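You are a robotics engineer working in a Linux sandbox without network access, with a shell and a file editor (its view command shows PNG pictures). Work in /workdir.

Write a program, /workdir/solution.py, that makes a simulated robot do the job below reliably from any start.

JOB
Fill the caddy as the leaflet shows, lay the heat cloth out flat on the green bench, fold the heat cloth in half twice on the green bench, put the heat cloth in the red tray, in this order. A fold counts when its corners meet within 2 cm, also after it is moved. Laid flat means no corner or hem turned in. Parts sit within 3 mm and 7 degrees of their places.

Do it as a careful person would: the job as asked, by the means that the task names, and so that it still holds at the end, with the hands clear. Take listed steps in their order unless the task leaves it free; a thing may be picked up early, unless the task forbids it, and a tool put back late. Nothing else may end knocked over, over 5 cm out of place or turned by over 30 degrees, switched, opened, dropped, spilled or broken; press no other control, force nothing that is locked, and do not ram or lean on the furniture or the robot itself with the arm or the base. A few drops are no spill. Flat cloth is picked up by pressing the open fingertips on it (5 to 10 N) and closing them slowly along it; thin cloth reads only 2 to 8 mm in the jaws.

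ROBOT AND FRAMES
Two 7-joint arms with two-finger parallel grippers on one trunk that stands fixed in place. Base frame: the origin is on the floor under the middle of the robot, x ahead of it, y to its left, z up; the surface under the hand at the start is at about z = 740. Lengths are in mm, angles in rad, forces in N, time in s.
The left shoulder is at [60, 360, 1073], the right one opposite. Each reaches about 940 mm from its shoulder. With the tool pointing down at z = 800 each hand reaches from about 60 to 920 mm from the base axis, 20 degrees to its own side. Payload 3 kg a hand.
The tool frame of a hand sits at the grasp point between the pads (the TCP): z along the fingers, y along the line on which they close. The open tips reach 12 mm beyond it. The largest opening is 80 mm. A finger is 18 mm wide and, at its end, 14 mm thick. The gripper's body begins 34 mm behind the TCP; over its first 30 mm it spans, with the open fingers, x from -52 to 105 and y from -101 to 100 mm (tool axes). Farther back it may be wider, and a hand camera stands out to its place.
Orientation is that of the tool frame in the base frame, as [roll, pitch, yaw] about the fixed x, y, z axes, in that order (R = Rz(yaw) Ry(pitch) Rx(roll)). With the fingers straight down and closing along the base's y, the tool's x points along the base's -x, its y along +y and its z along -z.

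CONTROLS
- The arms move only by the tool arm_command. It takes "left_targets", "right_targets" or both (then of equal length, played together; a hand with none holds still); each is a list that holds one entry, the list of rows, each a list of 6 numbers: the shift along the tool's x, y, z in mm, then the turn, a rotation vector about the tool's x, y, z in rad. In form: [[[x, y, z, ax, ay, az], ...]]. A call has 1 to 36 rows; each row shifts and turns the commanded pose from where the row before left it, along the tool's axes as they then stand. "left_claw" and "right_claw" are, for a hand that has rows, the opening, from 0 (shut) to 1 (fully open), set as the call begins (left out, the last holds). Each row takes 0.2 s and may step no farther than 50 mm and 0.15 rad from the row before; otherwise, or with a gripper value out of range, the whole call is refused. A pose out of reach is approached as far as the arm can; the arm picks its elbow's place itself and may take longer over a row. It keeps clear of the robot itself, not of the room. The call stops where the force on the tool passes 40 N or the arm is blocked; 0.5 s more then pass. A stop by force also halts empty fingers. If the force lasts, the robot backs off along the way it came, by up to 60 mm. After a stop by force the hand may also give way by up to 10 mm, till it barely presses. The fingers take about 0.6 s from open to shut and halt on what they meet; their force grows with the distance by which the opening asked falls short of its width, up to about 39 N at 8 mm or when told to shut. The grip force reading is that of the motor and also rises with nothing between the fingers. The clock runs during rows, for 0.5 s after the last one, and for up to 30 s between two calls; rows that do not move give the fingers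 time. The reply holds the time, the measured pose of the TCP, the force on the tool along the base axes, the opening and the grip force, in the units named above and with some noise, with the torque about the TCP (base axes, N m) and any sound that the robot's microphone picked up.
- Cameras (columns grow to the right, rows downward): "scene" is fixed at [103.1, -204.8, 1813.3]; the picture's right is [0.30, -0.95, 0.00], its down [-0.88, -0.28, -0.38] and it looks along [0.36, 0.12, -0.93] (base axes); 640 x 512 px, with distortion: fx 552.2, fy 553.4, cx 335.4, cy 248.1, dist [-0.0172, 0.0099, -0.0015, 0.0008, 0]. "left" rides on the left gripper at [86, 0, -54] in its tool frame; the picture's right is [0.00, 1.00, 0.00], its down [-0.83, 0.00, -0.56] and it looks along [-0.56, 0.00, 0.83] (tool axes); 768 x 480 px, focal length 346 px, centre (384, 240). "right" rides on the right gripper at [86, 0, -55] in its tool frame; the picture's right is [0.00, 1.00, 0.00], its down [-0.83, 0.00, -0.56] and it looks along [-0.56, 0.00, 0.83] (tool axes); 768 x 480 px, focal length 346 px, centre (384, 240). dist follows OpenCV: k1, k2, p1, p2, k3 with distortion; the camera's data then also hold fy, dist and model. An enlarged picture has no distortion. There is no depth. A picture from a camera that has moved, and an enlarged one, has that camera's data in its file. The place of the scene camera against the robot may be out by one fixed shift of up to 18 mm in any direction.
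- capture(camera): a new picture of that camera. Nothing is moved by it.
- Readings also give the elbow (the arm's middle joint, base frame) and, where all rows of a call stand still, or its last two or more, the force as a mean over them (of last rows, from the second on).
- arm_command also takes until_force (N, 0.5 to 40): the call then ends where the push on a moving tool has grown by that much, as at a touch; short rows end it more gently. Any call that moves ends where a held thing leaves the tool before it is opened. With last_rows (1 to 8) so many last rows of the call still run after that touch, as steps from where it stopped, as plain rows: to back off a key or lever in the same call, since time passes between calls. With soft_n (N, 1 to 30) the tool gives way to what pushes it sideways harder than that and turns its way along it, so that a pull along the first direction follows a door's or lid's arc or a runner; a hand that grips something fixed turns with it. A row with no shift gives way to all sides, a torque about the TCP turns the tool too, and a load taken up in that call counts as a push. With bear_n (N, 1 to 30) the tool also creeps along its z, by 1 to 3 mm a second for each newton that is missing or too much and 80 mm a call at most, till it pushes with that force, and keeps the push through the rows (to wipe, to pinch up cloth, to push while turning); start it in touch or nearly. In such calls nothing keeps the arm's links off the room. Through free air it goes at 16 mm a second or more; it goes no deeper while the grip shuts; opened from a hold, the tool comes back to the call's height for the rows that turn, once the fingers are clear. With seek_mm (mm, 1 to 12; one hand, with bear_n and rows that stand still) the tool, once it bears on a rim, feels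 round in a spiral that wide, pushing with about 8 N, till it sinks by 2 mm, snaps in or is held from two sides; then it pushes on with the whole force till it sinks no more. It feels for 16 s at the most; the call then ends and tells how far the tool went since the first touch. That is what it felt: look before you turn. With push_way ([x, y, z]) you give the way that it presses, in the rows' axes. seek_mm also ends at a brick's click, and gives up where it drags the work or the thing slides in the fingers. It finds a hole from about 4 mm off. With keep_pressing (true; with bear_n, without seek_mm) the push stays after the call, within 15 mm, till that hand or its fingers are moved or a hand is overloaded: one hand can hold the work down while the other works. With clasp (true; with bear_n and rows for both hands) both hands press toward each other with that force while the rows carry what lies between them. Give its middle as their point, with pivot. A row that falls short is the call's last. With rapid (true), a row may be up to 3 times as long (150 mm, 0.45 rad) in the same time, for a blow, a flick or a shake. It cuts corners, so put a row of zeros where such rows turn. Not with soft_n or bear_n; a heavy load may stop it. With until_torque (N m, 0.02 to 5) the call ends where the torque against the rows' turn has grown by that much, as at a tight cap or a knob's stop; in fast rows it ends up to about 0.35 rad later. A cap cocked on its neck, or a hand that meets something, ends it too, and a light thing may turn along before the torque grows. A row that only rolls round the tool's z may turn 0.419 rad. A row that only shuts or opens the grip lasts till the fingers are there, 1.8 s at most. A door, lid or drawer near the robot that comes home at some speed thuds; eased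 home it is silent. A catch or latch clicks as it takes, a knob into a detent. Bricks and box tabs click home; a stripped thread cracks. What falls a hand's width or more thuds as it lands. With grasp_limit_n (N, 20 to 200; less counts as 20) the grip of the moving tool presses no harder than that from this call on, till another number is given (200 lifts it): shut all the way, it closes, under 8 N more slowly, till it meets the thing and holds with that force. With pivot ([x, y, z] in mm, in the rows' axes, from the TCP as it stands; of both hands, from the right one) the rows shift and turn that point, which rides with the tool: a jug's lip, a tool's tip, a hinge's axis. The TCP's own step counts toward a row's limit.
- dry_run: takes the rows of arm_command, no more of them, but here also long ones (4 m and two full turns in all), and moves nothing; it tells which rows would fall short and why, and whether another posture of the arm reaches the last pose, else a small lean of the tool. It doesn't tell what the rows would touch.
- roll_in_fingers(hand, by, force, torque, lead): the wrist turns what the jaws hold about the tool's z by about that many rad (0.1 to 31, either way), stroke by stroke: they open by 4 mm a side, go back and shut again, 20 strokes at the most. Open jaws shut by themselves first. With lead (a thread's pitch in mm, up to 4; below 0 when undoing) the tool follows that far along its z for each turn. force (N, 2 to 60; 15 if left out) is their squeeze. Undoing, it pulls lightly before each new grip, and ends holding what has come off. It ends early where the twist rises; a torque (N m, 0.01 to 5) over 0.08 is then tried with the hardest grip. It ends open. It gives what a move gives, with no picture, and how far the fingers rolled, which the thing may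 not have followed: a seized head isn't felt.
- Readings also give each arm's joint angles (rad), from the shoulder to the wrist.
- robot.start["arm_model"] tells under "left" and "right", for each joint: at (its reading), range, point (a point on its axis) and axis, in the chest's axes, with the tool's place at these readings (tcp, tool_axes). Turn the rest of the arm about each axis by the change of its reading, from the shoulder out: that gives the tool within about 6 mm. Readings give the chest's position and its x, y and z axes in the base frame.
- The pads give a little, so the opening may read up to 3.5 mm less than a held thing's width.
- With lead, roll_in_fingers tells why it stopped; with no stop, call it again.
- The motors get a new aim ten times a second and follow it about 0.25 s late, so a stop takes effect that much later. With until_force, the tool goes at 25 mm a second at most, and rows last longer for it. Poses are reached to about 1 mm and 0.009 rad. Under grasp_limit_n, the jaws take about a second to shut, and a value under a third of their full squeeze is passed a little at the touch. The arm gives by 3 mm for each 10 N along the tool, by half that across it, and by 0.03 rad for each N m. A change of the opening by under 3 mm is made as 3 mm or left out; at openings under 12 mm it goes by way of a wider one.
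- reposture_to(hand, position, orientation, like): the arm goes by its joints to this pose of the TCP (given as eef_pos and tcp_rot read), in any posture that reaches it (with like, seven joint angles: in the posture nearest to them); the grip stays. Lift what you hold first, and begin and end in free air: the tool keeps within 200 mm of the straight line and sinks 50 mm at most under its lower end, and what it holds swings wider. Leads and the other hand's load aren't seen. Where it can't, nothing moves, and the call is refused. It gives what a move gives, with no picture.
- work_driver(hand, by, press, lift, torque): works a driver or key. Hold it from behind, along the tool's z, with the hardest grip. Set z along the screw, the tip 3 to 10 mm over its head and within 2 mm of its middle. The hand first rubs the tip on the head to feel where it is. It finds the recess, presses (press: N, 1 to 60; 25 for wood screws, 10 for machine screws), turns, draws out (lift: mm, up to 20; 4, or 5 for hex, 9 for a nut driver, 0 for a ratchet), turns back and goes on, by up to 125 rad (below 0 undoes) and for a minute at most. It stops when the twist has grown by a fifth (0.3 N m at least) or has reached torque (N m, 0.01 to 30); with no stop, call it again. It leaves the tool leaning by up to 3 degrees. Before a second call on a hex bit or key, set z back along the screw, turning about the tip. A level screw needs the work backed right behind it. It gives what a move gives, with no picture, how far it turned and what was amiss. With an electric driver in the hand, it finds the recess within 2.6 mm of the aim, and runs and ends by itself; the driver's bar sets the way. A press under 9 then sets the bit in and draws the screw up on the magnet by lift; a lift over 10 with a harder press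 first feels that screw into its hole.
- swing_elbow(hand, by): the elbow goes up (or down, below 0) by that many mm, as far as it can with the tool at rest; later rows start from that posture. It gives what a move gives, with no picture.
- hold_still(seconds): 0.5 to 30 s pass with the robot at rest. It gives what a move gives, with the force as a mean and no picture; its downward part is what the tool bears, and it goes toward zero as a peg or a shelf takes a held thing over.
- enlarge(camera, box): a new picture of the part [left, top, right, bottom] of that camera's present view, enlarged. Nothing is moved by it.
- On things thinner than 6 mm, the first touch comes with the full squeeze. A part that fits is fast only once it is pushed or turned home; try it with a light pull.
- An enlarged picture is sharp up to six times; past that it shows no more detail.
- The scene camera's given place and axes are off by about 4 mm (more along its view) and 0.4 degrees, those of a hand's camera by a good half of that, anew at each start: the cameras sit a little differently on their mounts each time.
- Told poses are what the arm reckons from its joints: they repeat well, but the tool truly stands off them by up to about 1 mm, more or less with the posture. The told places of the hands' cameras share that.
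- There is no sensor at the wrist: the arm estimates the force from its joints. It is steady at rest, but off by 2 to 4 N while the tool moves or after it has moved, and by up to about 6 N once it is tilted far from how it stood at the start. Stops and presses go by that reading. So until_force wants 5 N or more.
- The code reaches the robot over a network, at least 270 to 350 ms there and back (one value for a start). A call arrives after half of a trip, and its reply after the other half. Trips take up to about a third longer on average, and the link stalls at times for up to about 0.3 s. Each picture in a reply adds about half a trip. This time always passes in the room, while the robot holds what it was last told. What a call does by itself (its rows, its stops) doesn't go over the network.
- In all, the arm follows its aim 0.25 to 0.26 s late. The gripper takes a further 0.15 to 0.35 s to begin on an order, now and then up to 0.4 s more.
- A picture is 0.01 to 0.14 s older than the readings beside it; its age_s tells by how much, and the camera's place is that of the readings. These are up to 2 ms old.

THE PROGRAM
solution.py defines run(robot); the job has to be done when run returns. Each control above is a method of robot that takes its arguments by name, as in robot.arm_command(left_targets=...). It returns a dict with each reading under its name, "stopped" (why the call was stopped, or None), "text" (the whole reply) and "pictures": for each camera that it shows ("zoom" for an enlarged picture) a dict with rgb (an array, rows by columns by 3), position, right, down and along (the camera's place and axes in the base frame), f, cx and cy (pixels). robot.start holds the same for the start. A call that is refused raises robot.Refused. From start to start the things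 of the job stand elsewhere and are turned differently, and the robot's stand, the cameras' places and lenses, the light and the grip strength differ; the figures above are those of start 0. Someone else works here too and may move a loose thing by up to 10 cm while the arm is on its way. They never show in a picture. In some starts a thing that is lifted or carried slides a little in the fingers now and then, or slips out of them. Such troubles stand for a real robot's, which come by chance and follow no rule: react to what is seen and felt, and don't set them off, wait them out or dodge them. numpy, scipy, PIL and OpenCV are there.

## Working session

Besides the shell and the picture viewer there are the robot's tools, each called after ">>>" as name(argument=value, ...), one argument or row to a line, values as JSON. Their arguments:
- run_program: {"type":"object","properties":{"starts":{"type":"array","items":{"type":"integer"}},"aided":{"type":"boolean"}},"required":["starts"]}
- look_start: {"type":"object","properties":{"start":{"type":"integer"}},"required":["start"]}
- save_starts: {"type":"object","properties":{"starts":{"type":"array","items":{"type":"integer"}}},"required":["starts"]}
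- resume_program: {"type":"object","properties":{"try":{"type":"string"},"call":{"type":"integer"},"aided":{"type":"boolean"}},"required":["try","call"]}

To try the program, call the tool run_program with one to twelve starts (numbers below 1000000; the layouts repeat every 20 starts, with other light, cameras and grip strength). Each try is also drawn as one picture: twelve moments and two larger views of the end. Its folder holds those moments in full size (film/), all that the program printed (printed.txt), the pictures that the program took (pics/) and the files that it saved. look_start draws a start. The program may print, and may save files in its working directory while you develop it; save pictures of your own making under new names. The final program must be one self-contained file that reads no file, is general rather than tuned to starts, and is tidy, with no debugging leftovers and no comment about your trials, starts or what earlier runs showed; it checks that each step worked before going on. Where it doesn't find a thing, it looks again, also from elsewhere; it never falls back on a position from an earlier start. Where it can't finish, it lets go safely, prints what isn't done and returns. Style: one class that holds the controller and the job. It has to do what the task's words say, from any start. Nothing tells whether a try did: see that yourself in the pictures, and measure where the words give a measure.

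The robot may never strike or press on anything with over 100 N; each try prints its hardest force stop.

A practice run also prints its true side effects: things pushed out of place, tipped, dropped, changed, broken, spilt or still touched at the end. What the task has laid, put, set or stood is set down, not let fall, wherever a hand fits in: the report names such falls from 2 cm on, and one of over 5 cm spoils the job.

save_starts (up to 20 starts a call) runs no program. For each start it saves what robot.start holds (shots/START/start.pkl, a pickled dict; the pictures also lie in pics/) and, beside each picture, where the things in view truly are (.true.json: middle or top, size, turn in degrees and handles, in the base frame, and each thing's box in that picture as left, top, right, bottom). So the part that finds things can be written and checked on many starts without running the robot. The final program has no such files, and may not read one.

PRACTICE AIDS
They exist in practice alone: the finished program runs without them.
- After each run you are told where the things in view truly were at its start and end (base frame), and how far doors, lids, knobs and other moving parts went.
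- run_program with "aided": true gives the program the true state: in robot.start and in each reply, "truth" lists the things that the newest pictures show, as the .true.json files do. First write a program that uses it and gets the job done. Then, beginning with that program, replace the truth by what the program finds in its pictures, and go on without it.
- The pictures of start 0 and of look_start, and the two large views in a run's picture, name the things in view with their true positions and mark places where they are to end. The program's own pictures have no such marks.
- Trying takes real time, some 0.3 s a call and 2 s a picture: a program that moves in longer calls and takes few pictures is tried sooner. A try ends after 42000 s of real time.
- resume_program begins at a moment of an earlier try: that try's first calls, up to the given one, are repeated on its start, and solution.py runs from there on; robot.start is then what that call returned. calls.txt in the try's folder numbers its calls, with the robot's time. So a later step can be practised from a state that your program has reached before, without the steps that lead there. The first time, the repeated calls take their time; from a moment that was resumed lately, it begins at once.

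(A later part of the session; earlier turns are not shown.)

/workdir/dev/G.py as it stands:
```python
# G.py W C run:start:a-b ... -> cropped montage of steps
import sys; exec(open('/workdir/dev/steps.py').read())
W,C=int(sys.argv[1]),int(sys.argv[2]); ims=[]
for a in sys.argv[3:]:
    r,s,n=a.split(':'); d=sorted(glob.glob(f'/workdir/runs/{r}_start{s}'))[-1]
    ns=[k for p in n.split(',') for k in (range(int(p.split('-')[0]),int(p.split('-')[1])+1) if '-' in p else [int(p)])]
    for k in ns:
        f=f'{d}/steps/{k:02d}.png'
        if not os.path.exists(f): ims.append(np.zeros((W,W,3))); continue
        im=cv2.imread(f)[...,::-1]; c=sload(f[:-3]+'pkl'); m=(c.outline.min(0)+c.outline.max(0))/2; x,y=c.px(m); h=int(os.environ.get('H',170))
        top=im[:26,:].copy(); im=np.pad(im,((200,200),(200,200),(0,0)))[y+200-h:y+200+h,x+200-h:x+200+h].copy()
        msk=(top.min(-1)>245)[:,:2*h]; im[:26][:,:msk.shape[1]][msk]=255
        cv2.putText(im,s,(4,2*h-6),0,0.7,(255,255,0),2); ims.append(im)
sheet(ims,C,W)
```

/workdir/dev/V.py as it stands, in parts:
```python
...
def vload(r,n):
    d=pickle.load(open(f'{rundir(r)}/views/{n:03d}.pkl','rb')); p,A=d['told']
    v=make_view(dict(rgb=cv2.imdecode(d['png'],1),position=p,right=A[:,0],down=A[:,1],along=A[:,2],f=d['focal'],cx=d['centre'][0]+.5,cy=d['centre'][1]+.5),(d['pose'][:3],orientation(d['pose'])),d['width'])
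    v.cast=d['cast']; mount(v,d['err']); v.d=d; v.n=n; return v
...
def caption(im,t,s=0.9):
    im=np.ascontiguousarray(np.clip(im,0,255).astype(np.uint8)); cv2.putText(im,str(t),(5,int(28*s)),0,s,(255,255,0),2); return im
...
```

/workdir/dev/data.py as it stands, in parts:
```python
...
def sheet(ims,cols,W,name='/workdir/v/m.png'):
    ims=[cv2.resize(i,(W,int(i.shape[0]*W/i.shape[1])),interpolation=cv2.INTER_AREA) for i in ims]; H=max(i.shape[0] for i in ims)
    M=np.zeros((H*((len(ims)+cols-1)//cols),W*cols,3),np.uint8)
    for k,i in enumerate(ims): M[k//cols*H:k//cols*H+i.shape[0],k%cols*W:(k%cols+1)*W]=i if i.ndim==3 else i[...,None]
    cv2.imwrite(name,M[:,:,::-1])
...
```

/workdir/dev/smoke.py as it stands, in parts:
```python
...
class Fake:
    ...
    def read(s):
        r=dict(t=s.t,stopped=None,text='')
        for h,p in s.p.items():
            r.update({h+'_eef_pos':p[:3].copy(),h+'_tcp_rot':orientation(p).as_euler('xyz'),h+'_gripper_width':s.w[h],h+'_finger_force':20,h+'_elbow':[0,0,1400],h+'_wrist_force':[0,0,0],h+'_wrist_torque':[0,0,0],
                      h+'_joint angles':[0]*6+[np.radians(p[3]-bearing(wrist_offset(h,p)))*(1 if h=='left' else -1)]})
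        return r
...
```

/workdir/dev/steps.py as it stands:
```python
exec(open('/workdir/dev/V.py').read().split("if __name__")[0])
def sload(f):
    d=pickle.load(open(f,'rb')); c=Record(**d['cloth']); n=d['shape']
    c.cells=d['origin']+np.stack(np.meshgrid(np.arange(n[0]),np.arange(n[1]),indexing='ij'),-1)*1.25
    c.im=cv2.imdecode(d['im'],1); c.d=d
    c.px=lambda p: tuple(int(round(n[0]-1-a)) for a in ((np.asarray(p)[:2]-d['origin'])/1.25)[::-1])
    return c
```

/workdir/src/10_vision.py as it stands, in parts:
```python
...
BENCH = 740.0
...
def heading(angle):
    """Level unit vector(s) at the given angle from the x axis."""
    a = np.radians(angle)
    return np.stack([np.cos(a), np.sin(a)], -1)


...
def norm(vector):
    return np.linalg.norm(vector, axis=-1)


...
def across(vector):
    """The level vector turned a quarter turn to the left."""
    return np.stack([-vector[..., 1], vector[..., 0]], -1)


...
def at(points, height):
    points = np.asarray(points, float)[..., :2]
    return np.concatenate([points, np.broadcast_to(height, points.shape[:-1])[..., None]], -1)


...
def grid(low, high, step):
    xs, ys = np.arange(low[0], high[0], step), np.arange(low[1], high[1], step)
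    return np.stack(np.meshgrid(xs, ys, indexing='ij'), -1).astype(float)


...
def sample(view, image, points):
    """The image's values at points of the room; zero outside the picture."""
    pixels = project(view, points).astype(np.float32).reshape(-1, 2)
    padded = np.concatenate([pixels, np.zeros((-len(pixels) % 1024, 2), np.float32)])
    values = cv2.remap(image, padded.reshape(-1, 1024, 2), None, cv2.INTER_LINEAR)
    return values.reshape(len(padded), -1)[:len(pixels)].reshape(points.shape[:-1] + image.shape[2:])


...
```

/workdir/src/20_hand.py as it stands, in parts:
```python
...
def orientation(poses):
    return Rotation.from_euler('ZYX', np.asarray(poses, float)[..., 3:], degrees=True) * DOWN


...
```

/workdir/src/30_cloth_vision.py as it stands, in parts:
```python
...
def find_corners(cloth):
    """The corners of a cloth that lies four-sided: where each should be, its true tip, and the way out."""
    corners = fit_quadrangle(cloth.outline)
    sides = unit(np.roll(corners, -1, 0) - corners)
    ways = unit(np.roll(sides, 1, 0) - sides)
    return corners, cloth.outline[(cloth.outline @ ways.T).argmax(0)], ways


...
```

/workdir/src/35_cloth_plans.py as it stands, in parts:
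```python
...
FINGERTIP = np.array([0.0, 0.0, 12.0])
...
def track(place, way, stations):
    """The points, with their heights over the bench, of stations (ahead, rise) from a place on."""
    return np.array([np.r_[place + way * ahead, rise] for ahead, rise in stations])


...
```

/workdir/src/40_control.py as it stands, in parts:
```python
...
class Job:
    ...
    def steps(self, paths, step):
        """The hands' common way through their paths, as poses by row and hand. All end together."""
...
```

View /workdir/v/m.png

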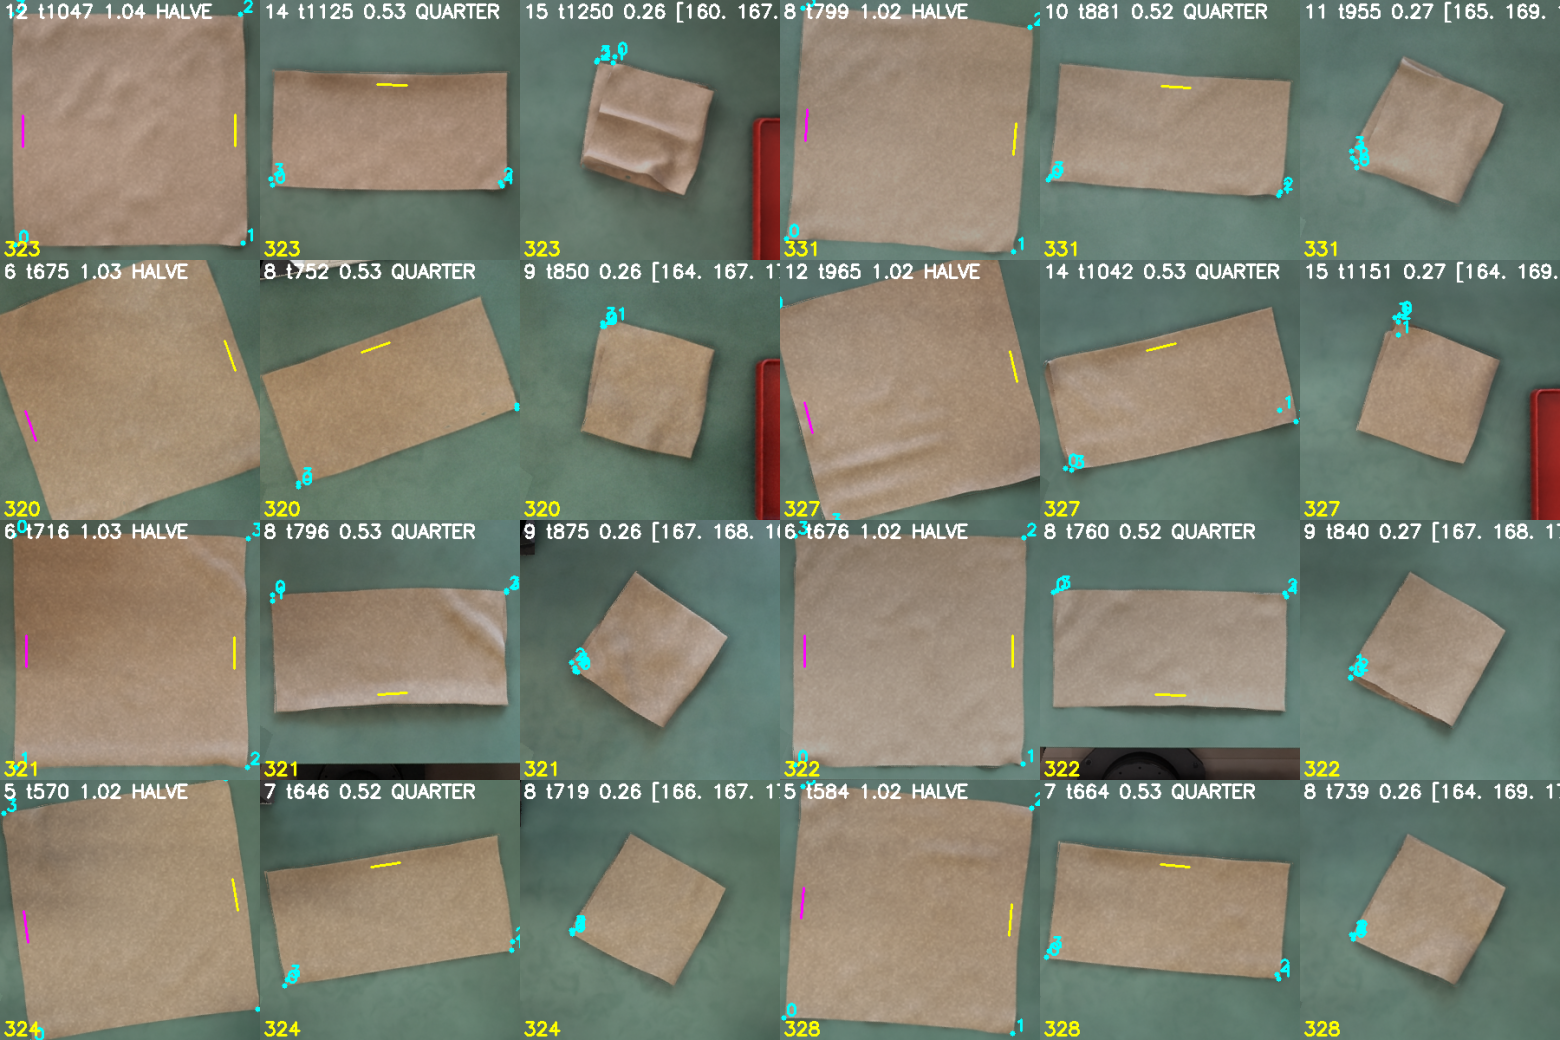

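```bash
cd /workdir && for s in 322 323 325 327 331; do echo -n "$s: "; awk '/STEP/{n=$3} /ATTEMPT/{printf "%s ", n} END{print n}' runs/155_start$s/log.txt; done; H=175 python dev/G.py 220 7 155:322:14-20 155:323:18-24 155:327:22-28 155:331:12-18 155:325:21-25
```

```text
322:  14 29
323:  18 29
325:  20 32
327:  22 33
331:  12 28
```

View /workdir/v/m.png

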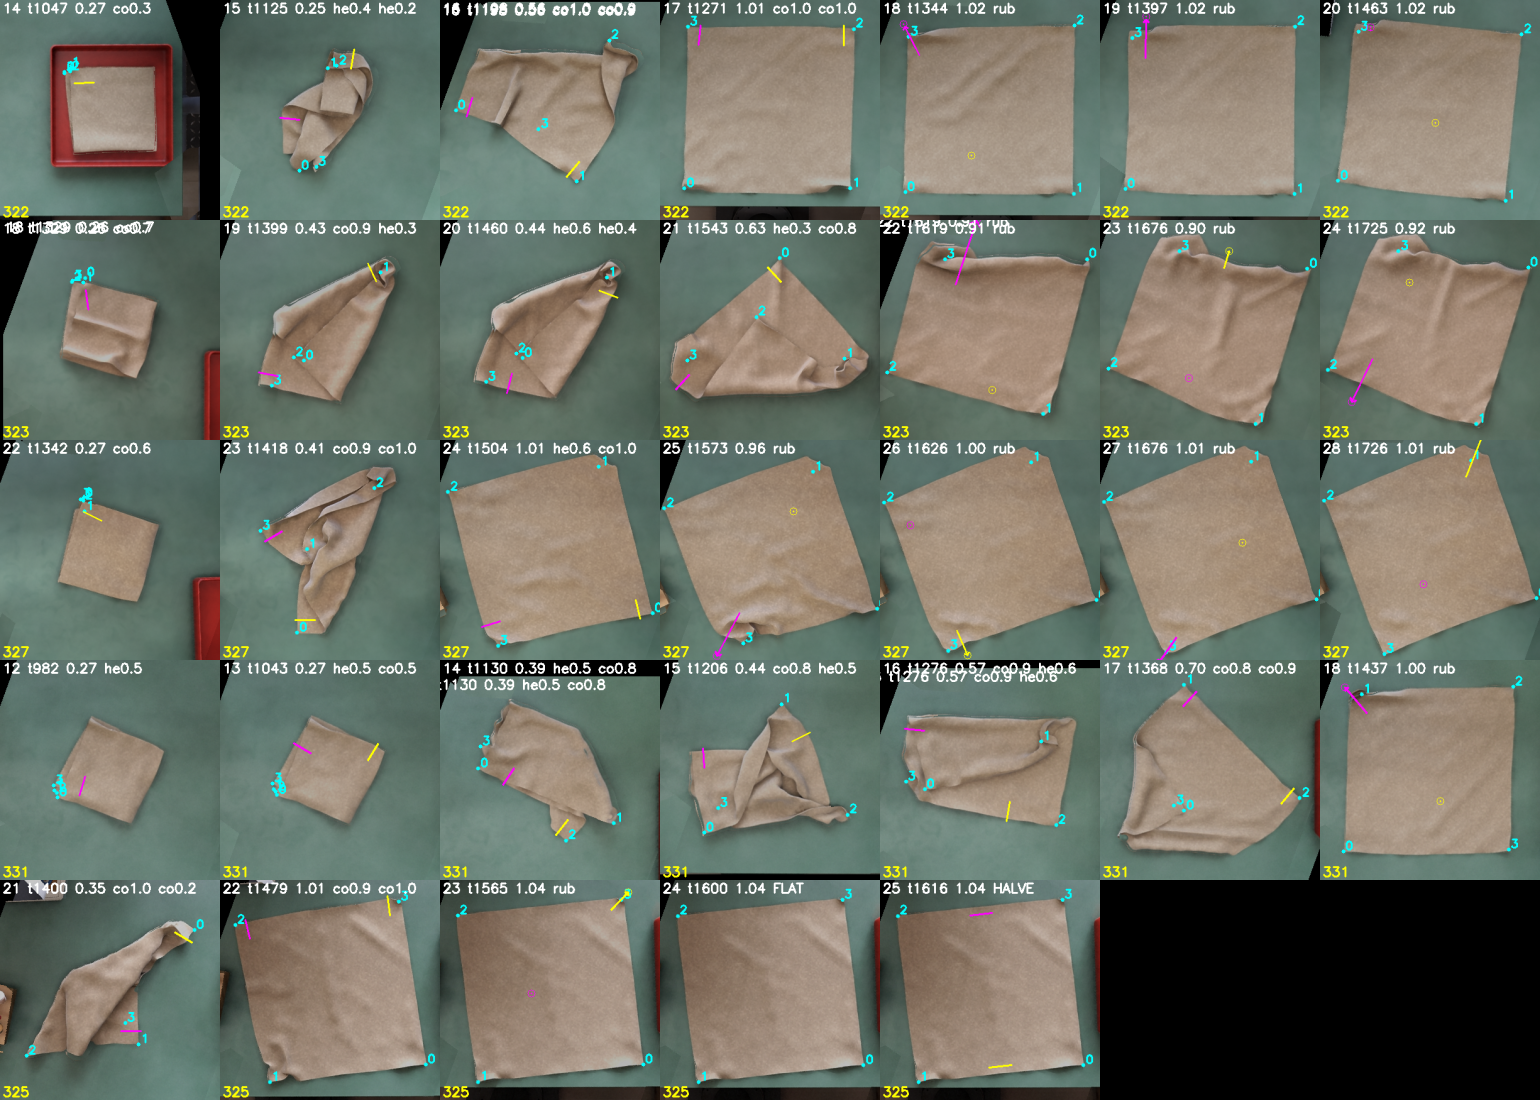

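```bash
cd /workdir && cat > dev/WG.py <<'E'
import sys,glob,re,numpy as np
rows=[]
for r in sys.argv[1:]:
  for d in sorted(glob.glob(f'/workdir/runs/{r}_start*')):
    L=open(d+'/log.txt').read()
    for seg in L.split('quarter to')[1:]:
        st=re.search(r'stack 0 (-?\d+) \[(.*?)\] \[(.*?)\] \[(.*?)\] (\d+) (\d+) (\S+)',seg)
        if not st: continue
        s=seg[:st.start()]; a,b,z=[np.array(st[i].split(),int) for i in (2,3,4)]
        p=re.findall(r"pinch \[\('right', \((\S+)\), (\S+), (\S+)\)",s); so=re.findall(r'soft (\S+) (\S+)',s)
        pose=re.findall(r'\[(.*?)\]',seg.split('\n')[0]); pp=np.array(pose[1].split(),float)
        rows.append((st[1],-(a[0]-a[1]+a[3]-a[2]),f"{d[-3:]} tw{st[1]:>3} yaw{pp[3]:5.0f} p{pp[4]:3.0f} sq {p[-1][1]}/{float(p[-1][2]):.0f} soft {len(so)} {so[-1][0]}/{so[-1][1]:>4} end {st[7]} | wedge {a[0]-a[1]:3d} {a[3]-a[2]:3d} spine {b[0]-b[1]:3d} {b[3]-b[2]:3d} | top-bot {(a[2]+a[3]-a[0]-a[1])/2:5.1f} {(b[2]+b[3]-b[0]-b[1])/2:5.1f} z{z[3]:2d} D{st[5]} {st[6]}"))
for r in sorted(rows): print(r[2])
E
python dev/WG.py 152 155
```

```text
325 tw-45 yaw  -13 p 22 sq 4.6/16 soft 1 5.8/ 4.7 end 4.4 | wedge   0   4 spine   1  13 | top-bot  -5.0 -11.0 z18 D20 19
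328 tw-45 yaw   -5 p 22 sq 3.5/35 soft 1 5.3/ 5.4 end 4.4 | wedge   4  -2 spine   2   4 | top-bot  -2.0   3.0 z 4 D7 6
301 tw-45 yaw  179 p 22 sq 3.4/40 soft 1 5.3/ 6.6 end 4.6 | wedge   1  -3 spine   0   3 | top-bot   1.0   2.5 z 6 D8 5
306 tw-45 yaw   -1 p 22 sq 3.9/28 soft 1 5.6/ 4.8 end 4.5 | wedge   1  -3 spine   4   4 | top-bot   1.0  -1.0 z 4 D6 5
326 tw-45 yaw    4 p 22 sq 3.0/38 soft 1 5.0/ 9.3 end 5.0 | wedge   1  -3 spine   4   3 | top-bot   5.0  -2.5 z 3 D9 9
324 tw-45 yaw    9 p 22 sq 3.9/31 soft 1 5.6/ 4.8 end 4.8 | wedge  -1  -2 spine   5   4 | top-bot   1.5  -0.5 z 7 D7 6
302 tw-45 yaw  185 p 22 sq 3.8/30 soft 1 5.0/ 5.0 end 4.5 | wedge  -2  -2 spine   2   2 | top-bot   7.0 -10.0 z18 D22 15
329 tw-45 yaw  175 p 22 sq 3.2/41 soft 2 5.8/ 3.5 end 5.1 | wedge  -1  -4 spine   4   3 | top-bot   1.5  -5.5 z 5 D10 10
325 tw-45 yaw  -15 p 22 sq 4.2/19 soft 1 5.8/ 2.8 end 4.8 | wedge   3  -9 spine   5   7 | top-bot   2.0  -6.0 z19 D20 13
331 tw-45 yaw   -4 p 22 sq 4.3/23 soft 1 5.9/ 3.9 end 4.3 | wedge   8 -16 spine  -2  19 | top-bot   0.0  -0.5 z 3 D25 25
309 tw-45 yaw  182 p 22 sq 3.9/26 soft 1 5.7/ 4.0 end 4.9 | wedge  -1  -8 spine   6   0 | top-bot   6.5 -12.0 z19 D25 18
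322 tw-45 yaw  179 p 22 sq 3.0/41 soft 2 5.7/ 2.8 end 5.4 | wedge  -1  -9 spine   2   4 | top-bot   1.0 -11.0 z18 D21 15
321 tw-45 yaw  182 p 22 sq 3.4/35 soft 1 5.3/ 5.0 end 4.8 | wedge  -5  -7 spine   0   5 | top-bot   7.0  -7.5 z19 D21 16
327 tw 45 yaw   14 p 22 sq 4.3/22 soft 1 6.1/ 4.3 end 4.9 | wedge   5   9 spine  -4  17 | top-bot  -9.0 -13.5 z16 D26 26
310 tw 45 yaw   -4 p 22 sq 3.6/38 soft 1 5.9/ 6.7 end 5.6 | wedge  -3  -5 spine   5   7 | top-bot  -3.0   9.0 z12 D18 17
330 tw 45 yaw   10 p 22 sq 3.6/22 soft 1 5.0/ 3.2 end 5.0 | wedge  -6  -4 spine   3   0 | top-bot -10.0   5.5 z15 D21 17
300 tw 45 yaw   24 p 22 sq 3.4/39 soft 2 4.9/ 7.0 end 5.4 | wedge  -1 -10 spine  -4   5 | top-bot  -1.5   3.5 z 6 D12 11
313 tw 45 yaw  204 p 22 sq 3.0/40 soft 1 5.2/ 4.3 end 4.4 | wedge  -6  -5 spine  11   5 | top-bot  -0.5  -3.0 z14 D16 13
307 tw 45 yaw   19 p 22 sq 4.0/27 soft 1 5.7/ 4.4 end 5.0 | wedge  -4 -11 spine  -1   8 | top-bot  -1.5  -3.5 z18 D19 13
320 tw 45 yaw   20 p 22 sq 3.1/45 soft 1 5.1/ 7.4 end 3.9 | wedge  -6 -10 spine  -5  12 | top-bot  -5.0   3.5 z11 D18 17
303 tw 45 yaw   -4 p 22 sq 3.2/42 soft 1 5.1/ 5.8 end 4.3 | wedge -11 -13 spine   4  11 | top-bot   2.0  -9.5 z 6 D23 22
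323 tw 45 yaw   -1 p 22 sq 3.4/44 soft 1 4.8/ 9.8 end 4.2 | wedge -20 -21 spine  16  10 | top-bot   0.5  -6.0 z 7 D29 28
```

```bash
cd /workdir && cat dev/steps.py | head -20; cat > dev/PP.py <<'E'
exec(open('/workdir/dev/steps.py').read()); import re
ims=[]
for r in sys.argv[1:]:
  for d in sorted(glob.glob(f'/workdir/runs/{r}_start*')):
    F=sorted(glob.glob(d+'/steps/*.pkl')); prev=None
    for k,f in enumerate(F[:-1]):
        c=sload(f); p=c.d['plan']
        if hasattr(p,'below'): break
        if hasattr(p,'track') and p.track[0,2]-p.track[-1,2]>3 and not hasattr(prev,'track') and c.share>0.9:
            cs,tips,ways=find_corners(c); i=norm(cs-p.track[-1,:2]).argmin()
            if norm(cs[i]-p.track[-1,:2])<50:
                X=np.array(c.d['truth']['own_corners']); j=norm(X[:,:2]-cs[i]).argmin(); hem=heading(list(prev.pinches.values())[0].along); hem*=np.sign(hem@ways[i]); out=across(hem); out*=np.sign(out@ways[i])
                o=[]
                for cc in (c,sload(F[k+1])):
                    C=find_corners(cc)[0]; C=C[norm(C-cs[i]).argmin()]; x=np.array(cc.d['truth']['own_corners'])[j]; o.append(np.r_[(x[:2]-C)@np.transpose([out,hem]),x[2]-741].round())
                    g=grid((-70,-70),(10,10),0.4); pts=C+g[...,:1]*out+g[...,1:]*hem; v=vload(d.split('/')[-1],cc.d['view'])
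                    im=sample(v,v.rgb,at(pts,BENCH+5)); im=np.ascontiguousarray(np.clip(im*170/np.percentile(im.max(-1),80),0,255).astype(np.uint8))
                    px=lambda q: tuple(int(a) for a in (((q[:2]-C)@np.transpose([out,hem])+70)/0.4)[::-1])
                    cv2.circle(im,px(x),3,(0,255,255),-1)
                    if cc is c:
                        T=np.array([t[:3]+orientation(t).apply(FINGERTIP) for t in p.track]); cv2.polylines(im,[np.array([px(t) for t in T])],False,(255,255,0),1); cv2.circle(im,px(T[0]),3,(255,255,0),1)
                    ims.append(caption(im[::-1],f'{d[-3:]} c{j}' if cc is c else '',0.6))
                print(d[-3:],j,*o,p.hand,p.track[0,3:].round(),len(p.poses))
        prev=p
sheet(ims,8,190)
E
python dev/PP.py 152 155
```

```text
exec(open('/workdir/dev/V.py').read().split("if __name__")[0])
def sload(f):
    d=pickle.load(open(f,'rb')); c=Record(**d['cloth']); n=d['shape']
    c.cells=d['origin']+np.stack(np.meshgrid(np.arange(n[0]),np.arange(n[1]),indexing='ij'),-1)*1.25
    c.im=cv2.imdecode(d['im'],1); c.d=d
    c.px=lambda p: tuple(int(round(n[0]-1-a)) for a in ((np.asarray(p)[:2]-d['origin'])/1.25)[::-1])
    return c
301 1 [-16.  -7.   0.] [3. 2. 2.] right [18.  0.  0.] 2
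302 1 [-9. -3.  0.] [ 8. 12.  0.] right [60.  0.  0.] 2
303 1 [-12. -12.   0.] [ 2. -0.  1.] right [22.  0.  0.] 2
305 1 [ 4. -4.  5.] [ 4. -4.  5.] right [103.   0.   0.] 2
305 2 [-21. -27.   8.] [-16. -20.   6.] left [-127.    0.    0.] 2
306 1 [-15.  -9.   0.] [1. 1. 0.] right [25.  8.  0.] 2
308 1 [-16.  -4.   0.] [-13. -14.   0.] right [26.  0.  0.] 2
309 1 [-14.  -5.   0.] [5. 5. 2.] right [23.  0.  0.] 2
310 0 [-11.  -7.   2.] [-3. -4.  0.] left [-30.   0.   0.] 2
320 1 [  0. -11.  14.] [ 1. -8. 12.] right [21.  0.  0.] 2
321 1 [-3. -9.  0.] [ 1. -3.  0.] left [-30.   0.   0.] 2
322 1 [-17.  -8.   0.] [-6. -2.  0.] right [25.  0.  0.] 2
324 0 [-1. -1.  0.] [ 1. -1.  0.] left [-41.   0.   0.] 2
325 1 [-6. -4.  0.] [2. 1. 0.] right [10.  0.  0.] 2
326 1 [-11.  -7.   1.] [5. 3. 0.] right [31.  0.  0.] 2
327 1 [-20.  -8.   0.] [-26. -19.   0.] right [31.  0.  0.] 2
328 1 [-17.  -6.   0.] [3. 3. 0.] right [19.  0.  0.] 2
329 1 [-3. -6.  3.] [-0. -5.  1.] right [39.  0.  0.] 2
```

View /workdir/v/m.png

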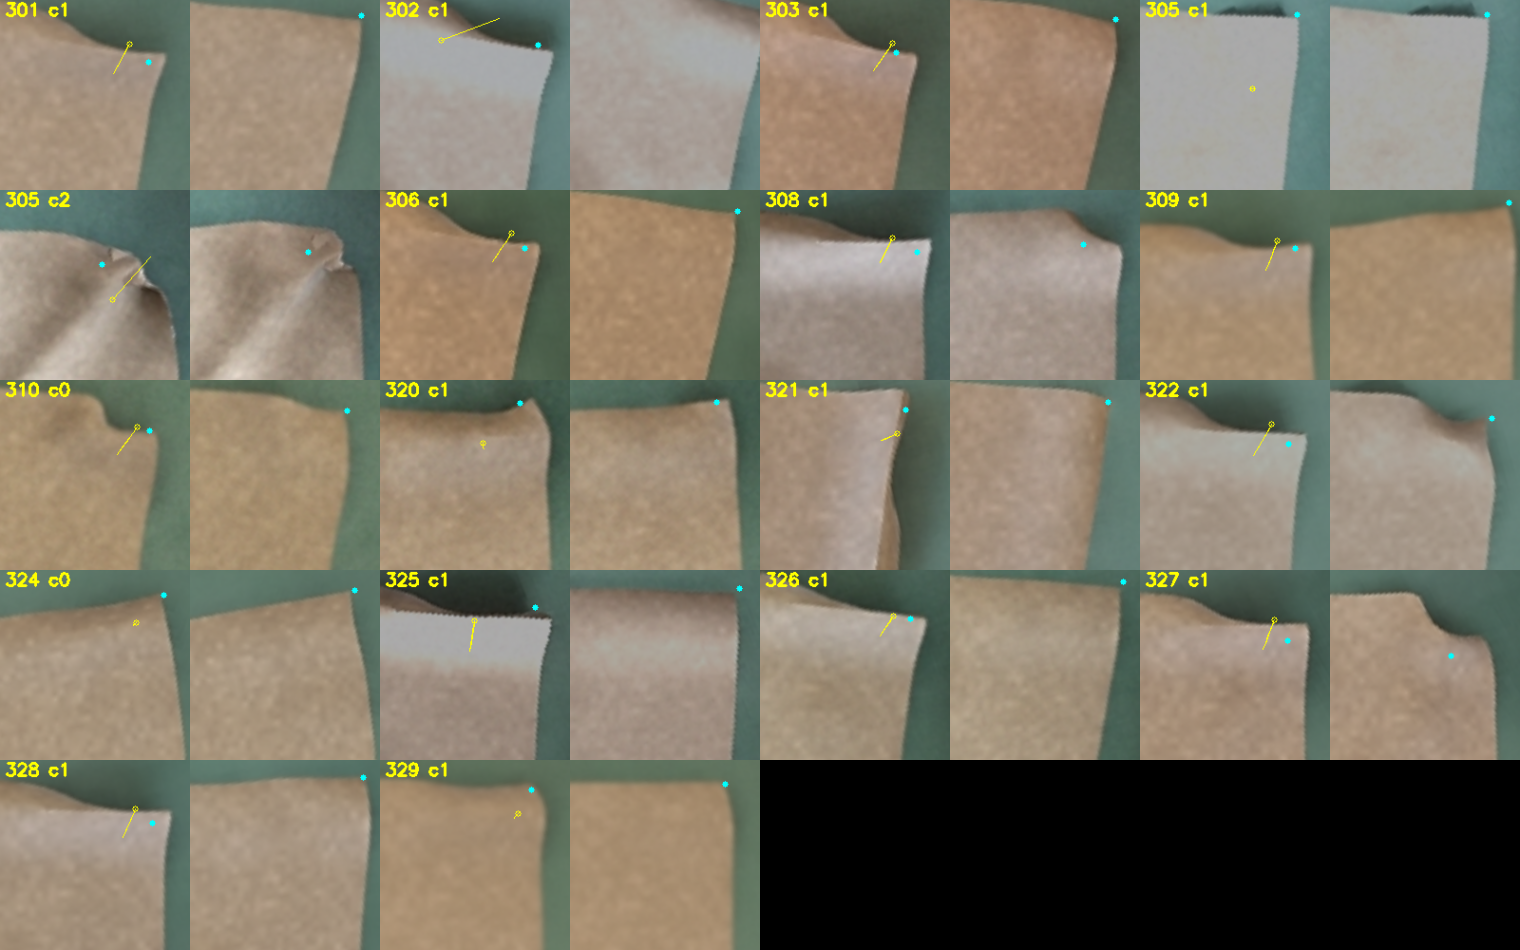

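```bash
cd /workdir && H=185 python dev/G.py 310 5 155:325:2-4,6,7 155:330:1-4,8 155:331:1-4 155:323:2,3,4,7 155:321:2,3; grep -E "flaws|lay |taut|laid|move" runs/155_start325/log.txt | head -14 | cut -c1-260;  grep -E "flaws|lay |taut|laid|move|grip" runs/155_start330/log.txt | head -12 | cut -c1-330
```

```text
[394] flaws False [(([461., -55.]), 126, 37, 43, 'T', 0), (([656.,  34.]), 122, 19, 19, 'T', 0), (([480.,  51.]), 77, 6, 33, '', 0), (([ 671., -124.]), 75, 3, 25, '', 0), (([714., -28.]), 51, 12, 13, 'T', 0), (([456.,  -1.]), 33, 21, 35, 'T', 0), (([ 560., -17
[411] move ('ELBOW', [('left', ([ 355.,  235., 1135.]), ([ 692.,  -49.,  769., -112.,   -0.,   -2.]))])
[432] taut 195.0 [(2.6, ([-0.7, -2.6, -0.7])), (2.6, ([ 0.8,  1.3, -0.9]))]
[432] lay 1 135 380 0
[443] laid [2.6, 2.6]
[479] flaws False [(([629.,  30.]), 50, 11, 11, 'T', 0), (([652.,  14.]), 36, 12, 11, 'T', 0), (([611.,  46.]), 29, 10, 10, 'T', 0), (([ 703., -261.]), 8, 15, 14, 'T', 0), (([347.,  12.]), 11, 4, 3, '', 0)]
[519] taut 286.5 [(2.6, ([-0.6, -1.8,  0.6])), (2.7, ([-1.1,  0. ,  0.3]))]
[519] lay -1 147 360 0
[529] laid [2.6, 2.7]
[551] flaws False [(([ 383., -293.]), 12, 17, 15, 'T', 0), (([ 378., -312.]), 8, 17, 15, 'T', 0), (([665.,  22.]), 15, 5, 5, '', 0), (([ 700., -293.]), 3, 11, 10, '', 0), (([344.,   7.]), 7, 10, 9, 'T', 0)]
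[598] flaws False [(([668.,  19.]), 16, 5, 5, '', 0), (([ 693., -299.]), 3, 11, 10, '', 0), (([346.,  11.]), 2, 10, 9, 'T', 0)]
[618] flaws False [(([664.,  22.]), 16, 5, 5, '', 1), (([347.,  12.]), 2, 10, 10, 'T', 0), (([ 693., -298.]), 3, 9, 10, '', 0)]
[664] flaws False [(([667.,  20.]), 16, 5, 6, '', 1), (([ 693., -299.]), 3, 10, 8, '', 0)]
[714] flaws False [(([667.,  19.]), 16, 6, 6, '', 1)]
[184] grip ('stopped in row 3 (left hand): it sank and bears again, or is held from two sides; the commanded pose is now the measured one', [('left', ([493.7, 334.2, 805.1]), ([ 0.8, -0.1, -0.6]), 17.6)])
[377] flaws False [(([411., -82.]), 134, 21, 25, 'T', 0), (([569.,  17.]), 111, 15, 27, 'T', 0), (([ 445., -123.]), 109, 49, 47, 'T', 0), (([ 520., -202.]), 115, 3, 3, '', 0), (([448.,   7.]), 37, 49, 51, 'T', 0), (([ 609., -103.]), 124, 2, 2, '', 0), (([ 596., -177.]), 4, 14, 15, 'T', 0), (([613.,  -8.]), 13, 11, 21, 'T', 0)]
[414] taut 181.7 [(2.5, ([ 0.3, -3. , -0.5])), (2.5, ([ 0.4,  1.4, -0.9]))]
[414] lay 1 147 380 0
[424] laid [2.5, 2.5]
[449] flaws False [(([525.,  52.]), 66, 15, 14, 'T', 0), (([329., -11.]), 0, 23, 21, 'T', 0), (([657.,  60.]), 0, 17, 17, 'T', 0), (([660.,   1.]), 9, 15, 15, '', 0), (([ 692., -190.]), 0, 10, 11, '', 0)]
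[483] taut 272.2 [(2.5, ([ 0.3, -4.9, -0.3])), (2.5, ([-0.1,  2.2, -0.4]))]
[483] lay -1 147 380 0
[492] laid [2.5, 2.5]
[515] flaws False [(([ 664., -145.]), 21, 6, 6, '', 0)]
[536] move (['stopped in row 9 (right hand): the force on the tool passed its limit at 55 N (the readings are from after the stop); the commanded pose is now the measured one'], [('left', ([ 608., -155.,  758., -171.,   24.,    0.]), ([ 608., -154.,  758., -171.,   24.,    0.])), ('right', ([ 386., -189.,  754.,    9.,    0.,   
[546] move ('ELBOW', [('left', ([ 336.,  188., 1103.]), ([ 694., -140.,  758., -171.,   24.,   -0.]))])
```

View /workdir/v/m.png

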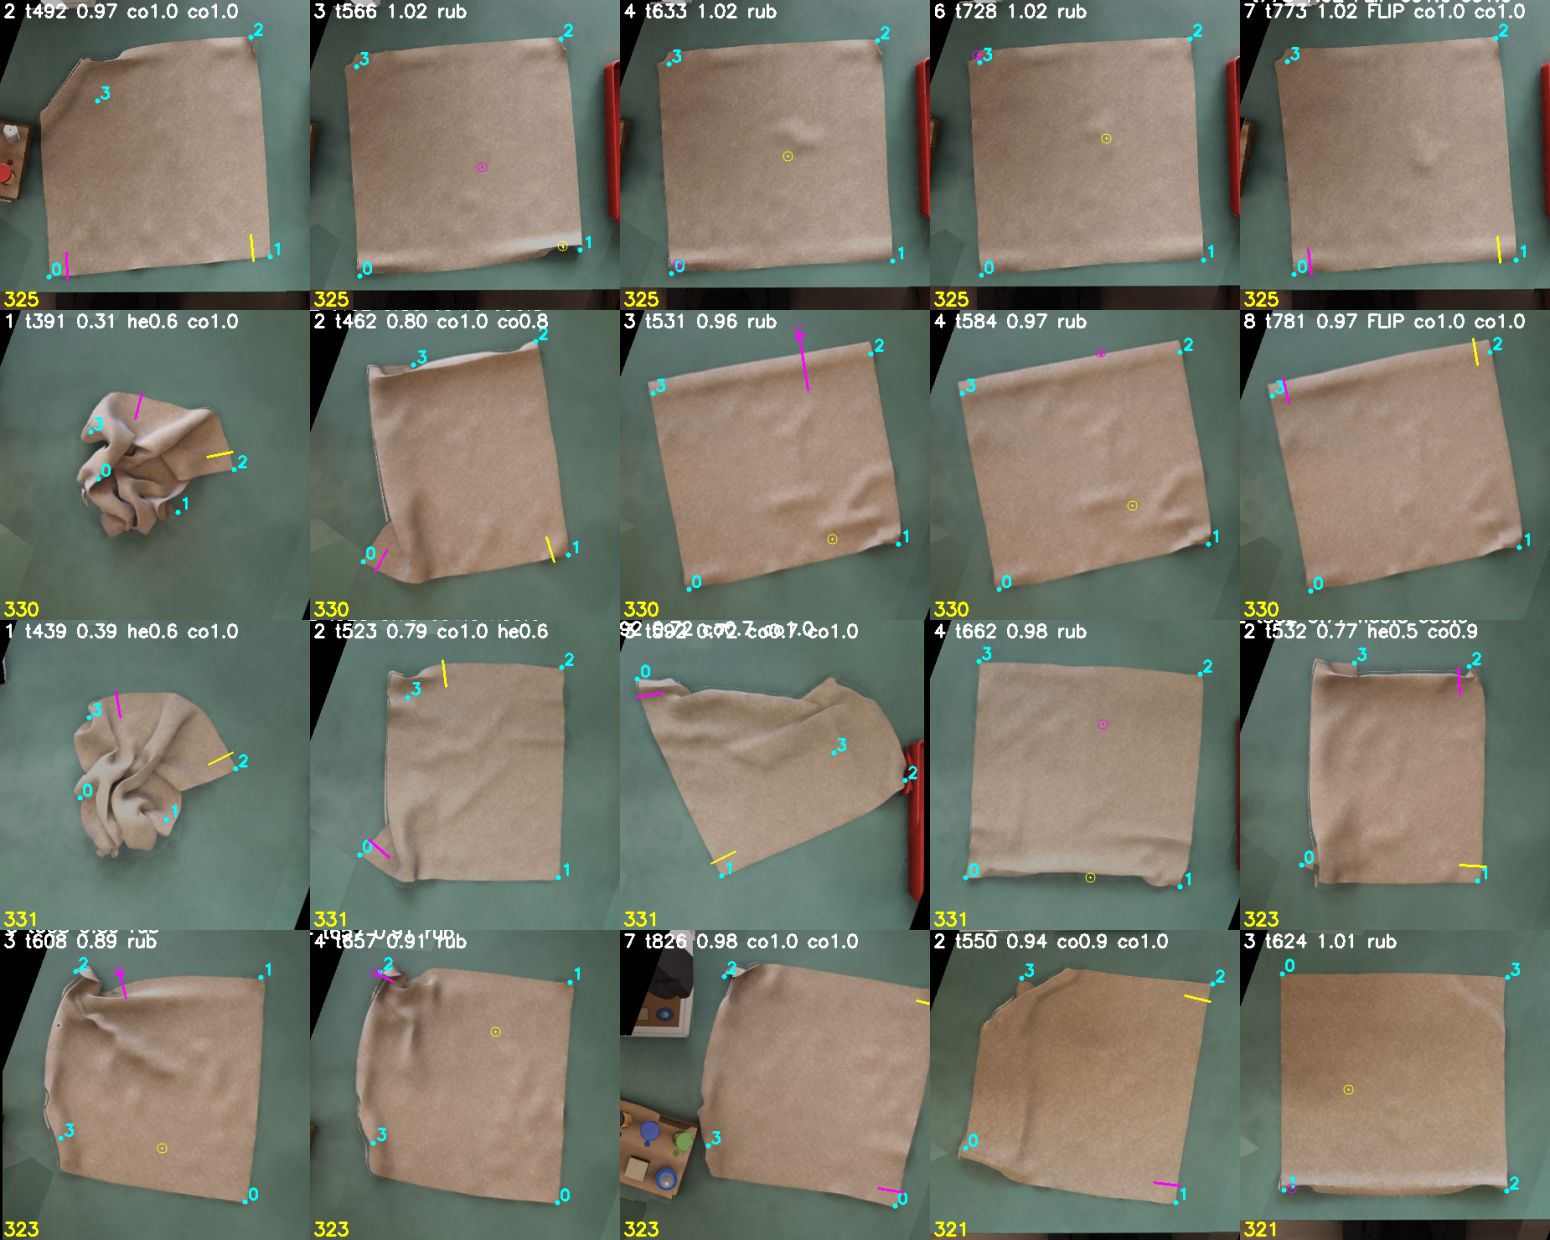

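```bash
cd /workdir; grep -A30 "quartered" runs/155_start327/log.txt | grep -E "fin|pinch|drawn|tray|move|grip" | cut -c1-200; grep -E "move" runs/155_start327/log.txt runs/155_start331/log.txt runs/155_start322/log.txt runs/155_start323/log.txt runs/155_start325/log.txt runs/155_start326/log.txt| grep -v ELBOW | grep -v "left the tool" | cut -c10-380; grep -h "fin held" runs/15[25]_start*/log.txt | awk '{printf "%s ", $4}'; sed -n 1,75p src/20_hand.py
```

```text
[1208] fin [ 522.24 -287.38] corner [ 500.04 -295.4 ] angle -151.53
[1237] tray [ 440. -456.    2.] [ 440. -429.    0.] 30.48
[1258] fin [ 522.22 -288.12] corner [ 500.02 -296.12] angle -151.56
[1310] tray [ 440. -513.    2.] [ 440. -429.    0.] 90
start327/log.txt:[1033] move (['left hand out of reach, approached as far as the arm can: row 11 (row 11: the arm is stretched; short by 7.0 mm and 0.0 rad)'], [('left', ([ 490., -171., 1137.,    6.,   34.,   -0.]), ([ 516., -196., 1138.,    6.,   34.,    0.]))])
start331/log.txt:[510] move (['stopped in row 24 (left hand): the arm was blocked (arm near the other arm); the commanded pose is now the measured one'], [('right', ([ 402., -251.,  997.,    3.,    0.,    1.]), ([ 401., -182.,  880.,   -5.,    0.,    2.])), ('left', ([ 639., -145.,  967., -169.,   29.,   -3.]), ([ 660., -189.,  880., -180.,   32.,   -2.]))])
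start331/log.txt:[669] move (['right hand out of reach, approached as far as the arm can: row 7 (row 7: the arm would meet the other arm; short by 3.0 mm and 0.0 rad)'], [('right', ([372., -90., 764.,  -5.,   0.,  -0.]), ([363., -88., 753.,  -5.,   0.,   0.]))])
start322/log.txt:[2013] move (['the right forearm leant on something, up to 45 N', 'hardest press of base, trunk or arm so far: 43 N', 'stopped in row 6 (right hand): the arm was blocked (forearm on something outside); the commanded pose is now the measured one'], [('right', ([ 591., -338.,  812.,   90.,    0.,   -0.]), ([ 590., -338.,  766.,   90.,    0.,    0.]))])
3.2 3.4 4.0 5.1 3.9 4.0 3.7 0.0 3.7 3.9 3.6 3.9 4.2 3.3 0.0 6.7 3.5 4.3 

# ---------------------------------------------------------------- the hand and its ways
# A tool pose is (x, y, z, yaw, pitch, roll). With all angles zero the fingers point down, close
# along y, and the camera is on the robot's side. Pitch leans the wrist away from the camera.

DOWN = Rotation.from_euler('y', 180, degrees=True)
SHOULDERS = {'left': np.array([60.0, 360.0, 1073.0]), 'right': np.array([60.0, -360.0, 1073.0])}
OTHER = {'left': 'right', 'right': 'left'}
WRIST_REACH = (292.0, 768.0)
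OUTWARD = {'left': -90.0, 'right': 90.0}  # yaws at which the hands face each other, cameras outward
LOOKING = {'left': 70.0, 'right': -70.0}  # yaws at which the cameras reach farthest across the bench
LEAFLET_TOP = BENCH + 265
CARRY = HOLE_FLOOR + TUBE.height + 28  # height at which the foot of a part clears all others


def orientation(poses):
    return Rotation.from_euler('ZYX', np.asarray(poses, float)[..., 3:], degrees=True) * DOWN


def tool_pose(place, height, yaw=0.0, pitch=0.0, roll=0.0):
    return np.array([place[0], place[1], height, yaw, pitch, roll], float)


def raised(poses, height):
    poses = np.array(poses, float)
    poses[..., 2] = height
    return poses


def pose_with(point, place, pose):
    """The pose, shifted so that a point of the tool's frame comes to a place."""
    return np.r_[place - orientation(pose).apply(point), pose[3:]]


def rows_between(poses):
    """The rows of a command that leads through the poses."""
    turns = orientation(poses)
    back = turns[:-1].inv()
    return np.hstack([back.apply(np.diff(poses[:, :3], axis=0)), (back * turns[1:]).as_rotvec()]).tolist()


def wrist_offset(hand, poses):
    """From the shoulder to the wrist."""
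    return poses[..., :3] - 210 * orientation(poses).apply(UP) - SHOULDERS[hand]


def strain(hand, poses):
    """How far poses go beyond the arm's easy range, in mm of reach or degrees of twist."""
    offset = wrist_offset(hand, poses)
    twist = (poses[..., 3] - bearing(offset.T)) * (1 if hand == 'left' else -1)
    return np.max([WRIST_REACH[0] - norm(offset), norm(offset) - WRIST_REACH[1], -200 - twist, twist - 110], 0)


def within_reach(hand, poses):
    """The poses, shifted toward or away from the shoulder as far as the arm needs it."""
    offset = wrist_offset(hand, poses)
    low, high = (np.sqrt(np.maximum(limit ** 2 - offset[:, 2] ** 2, 0)) for limit in WRIST_REACH)
    level = norm(offset[:, :2])
    poses = poses.copy()
    poses[:, :2] += unit(offset[:, :2]) * (np.clip(level, low, high) - level)[:, None]
    return poses


def clearance(poses, opening, points, closing=False):
    """For each pose, how near the hand comes to any of the points; negative where it covers one."""
    half, inner = opening / 2, -1e3 if closing else opening / 2
    boxes = np.array([  # spans along the tool's x, sideways from its middle, and behind the TCP
        (-9, 9, inner, half + 14, -12, 6), (-9, 9, inner, half + 17, 6, 12), (-9, 9, inner, half + 21, 12, 17),
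        (-10, 10, inner, half + 26, 17, 35), (-21, 21, -1e3, 101, 34, 100), (-27, 27, -1e3, 101, 55, 100),
        (-52, 0, -1e3, 17, 44, 100), (0, 80, -1e3, 17, 69, 100), (75, 106, -1e3, 16, 49, 100),
        (-58, 58, -1e3, 58, 100, 280)], np.float32)
    poses = np.atleast_2d(poses)
    nearest = np.full(len(poses), 60.0)
    for index, (pose, axes) in enumerate(zip(poses, orientation(poses).as_matrix())):
```

```bash
cd /workdir && sed -n '/^\[1208\] fin/,/^\[1310\]/p' runs/155_start327/log.txt | cut -c1-170; tail -14 runs/155_start322/log.txt | cut -c1-220; grep -c ELBOW runs/155_start*/log.txt | tr '\n' ' '; grep -h -B1 "fin held 0.0" runs/15[25]_start*/log.txt | cut -c1-150; grep -h "swung\|swing" runs/155_start*/log.txt | head -12
```

```text
[1208] fin [ 522.24 -287.38] corner [ 500.04 -295.4 ] angle -151.53
[1237] tray [ 440. -456.    2.] [ 440. -429.    0.] 30.48
[1242] swing right [-75.0, -546.1, 1305.0]
[1243] swung [-73.9, -454.0, 1356.1]
[1243] STEP 18 [[712.0, -184.0, 745.0], [686.0, -186.0, 744.0], [707.0, -184.0, 753.0], [710.0, -179.0, 744.0]] None
[1254] cloth (([ 605.67, -235.05]), (0.2680785123966942))
[1254] FOLDED 165.0 True [166. 169. 173. 174.] [14.0] ([[0, 0, 4], [-26, -2, 3], [-5, 0, 12], [-2, 5, 3]], [26])
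[1254] STEP 19 [[712.0, -184.0, 745.0], [686.0, -186.0, 744.0], [707.0, -184.0, 753.0], [710.0, -179.0, 744.0]] None
[1258] ragged 90 [ 709. -179.] 29 14.86 14.0
[1258] fin [ 522.22 -288.12] corner [ 500.02 -296.12] angle -151.56
[1265] STEP 20 [[712.0, -184.0, 745.0], [686.0, -186.0, 744.0], [707.0, -184.0, 753.0], [710.0, -179.0, 744.0]] None
[1276] cloth (([ 605.56, -235.13]), (0.2681359044995409))
[1276] FOLDED 165.0 True [166. 169. 172. 174.] [14.0] ([[0, 0, 4], [-26, -2, 3], [-5, 0, 12], [-2, 5, 3]], [26])
[1276] STEP 21 [[712.0, -184.0, 745.0], [686.0, -186.0, 744.0], [707.0, -184.0, 753.0], [710.0, -179.0, 744.0]] None
[1280] ragged 94 [ 710. -180.] 29 14.61 14.0
[1310] tray [ 440. -513.    2.] [ 440. -429.    0.] 90
[1944] move ('ELBOW', [('left', ([ 354.,  224., 1113.]), ([ 770.,  -29.,  757., -190.,   16.,    0.]))])
[1944] rubstop None
[1955] rubbed ([[711, 164, 746], [698, -162, 744], [433, -171, 741], [448, 149, 755]], [264, 265, 321, 326, 399, 435])
[1969] cloth (([587.17,  -3.08]), (0.8911702249770431))
[1969] flaws False [(([440., -16.]), 36, 5, 4, '', 1), (([444., 151.]), 2, 14, 12, '', 0), (([740.,  -9.]), 25, 3, 3, '', 1), (([739., 162.]), 5, 10, 10, 'T', 0), (([ 727., -158.]), 2, 9, 10, 'T', 0)]
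[1984] STEP 29 [[711.0, 164.0, 746.0], [698.0, -162.0, 744.0], [433.0, -171.0, 741.0], [448.0, 149.0, 755.0]] {'left': (([465., 126., 757., -51.,   0.,   0.]), 0), 'right': (([609., -54., 752., 129.,   0.,   0.]), 0)}
[1986] move ('ELBOW', [('right', ([ 373., -425., 1141.]), ([610., -54., 764., 129.,  -0.,   0.]))])
[1997] rubstop None
[2006] rubbed ([[711, 164, 746], [698, -162, 744], [434, -171, 741], [448, 150, 755]], [264, 264, 322, 326, 400, 435])
[2013] move (['the right forearm leant on something, up to 45 N', 'hardest press of base, trunk or arm so far: 43 N', 'stopped in row 6 (right hand): the arm was blocked (forearm on something outside); the commanded pose
[2025] tray [ 590. -426.    0.] [ 590. -336.    0.] 0
[2052] tray [ 590. -339.    0.] [ 590. -336.    0.] 0
[2056] UNFINISHED dev time limit
[2056] end
runs/155_start320/log.txt:0 runs/155_start321/log.txt:1 runs/155_start322/log.txt:7 runs/155_start323/log.txt:10 runs/155_start324/log.txt:0 runs/155_start325/log.txt:5 runs/155_start326/log.txt:1 runs/155_start327/log.txt:0 runs/155_start328/log.txt:0 runs/155_start329/log.txt:1 runs/155_start330/log.txt:6 runs/155_start331/log.txt:1 [901] pinch [('right', (757.1), 0.0, 34.8)]
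[901] fin held 0.0 ([[0, 0, 0], [6, -13, 12], [0, 4, 3], [6, 3, 2]], [20])
--
[798] pinch [('right', (756.9), 0.0, 26.8)]
[798] fin held 0.0 ([[0, 0, 4], [7, 3, 0], [6, -1, 2], [5, 1, 3]], [9])
[862] swing right [78.0, -124.1, 1297.9]
[864] swung [-17.2, -261.0, 1374.9]
[345] swing left [32.8, 635.8, 1246.1]
[347] swung [-57.9, 442.9, 1366.1]
[425] swing left [-3.2, 594.1, 1292.0]
[427] swung [-62.0, 438.1, 1366.0]
[929] swing right [-54.1, -553.1, 1310.1]
[931] swung [-72.2, -413.1, 1367.1]
[1092] swing right [-42.9, -577.9, 1293.0]
[1094] swung [-71.0, -418.9, 1366.1]
[1649] swing left [51.2, 652.0, 1219.0]
[1652] swung [-59.2, 445.2, 1365.1]
```

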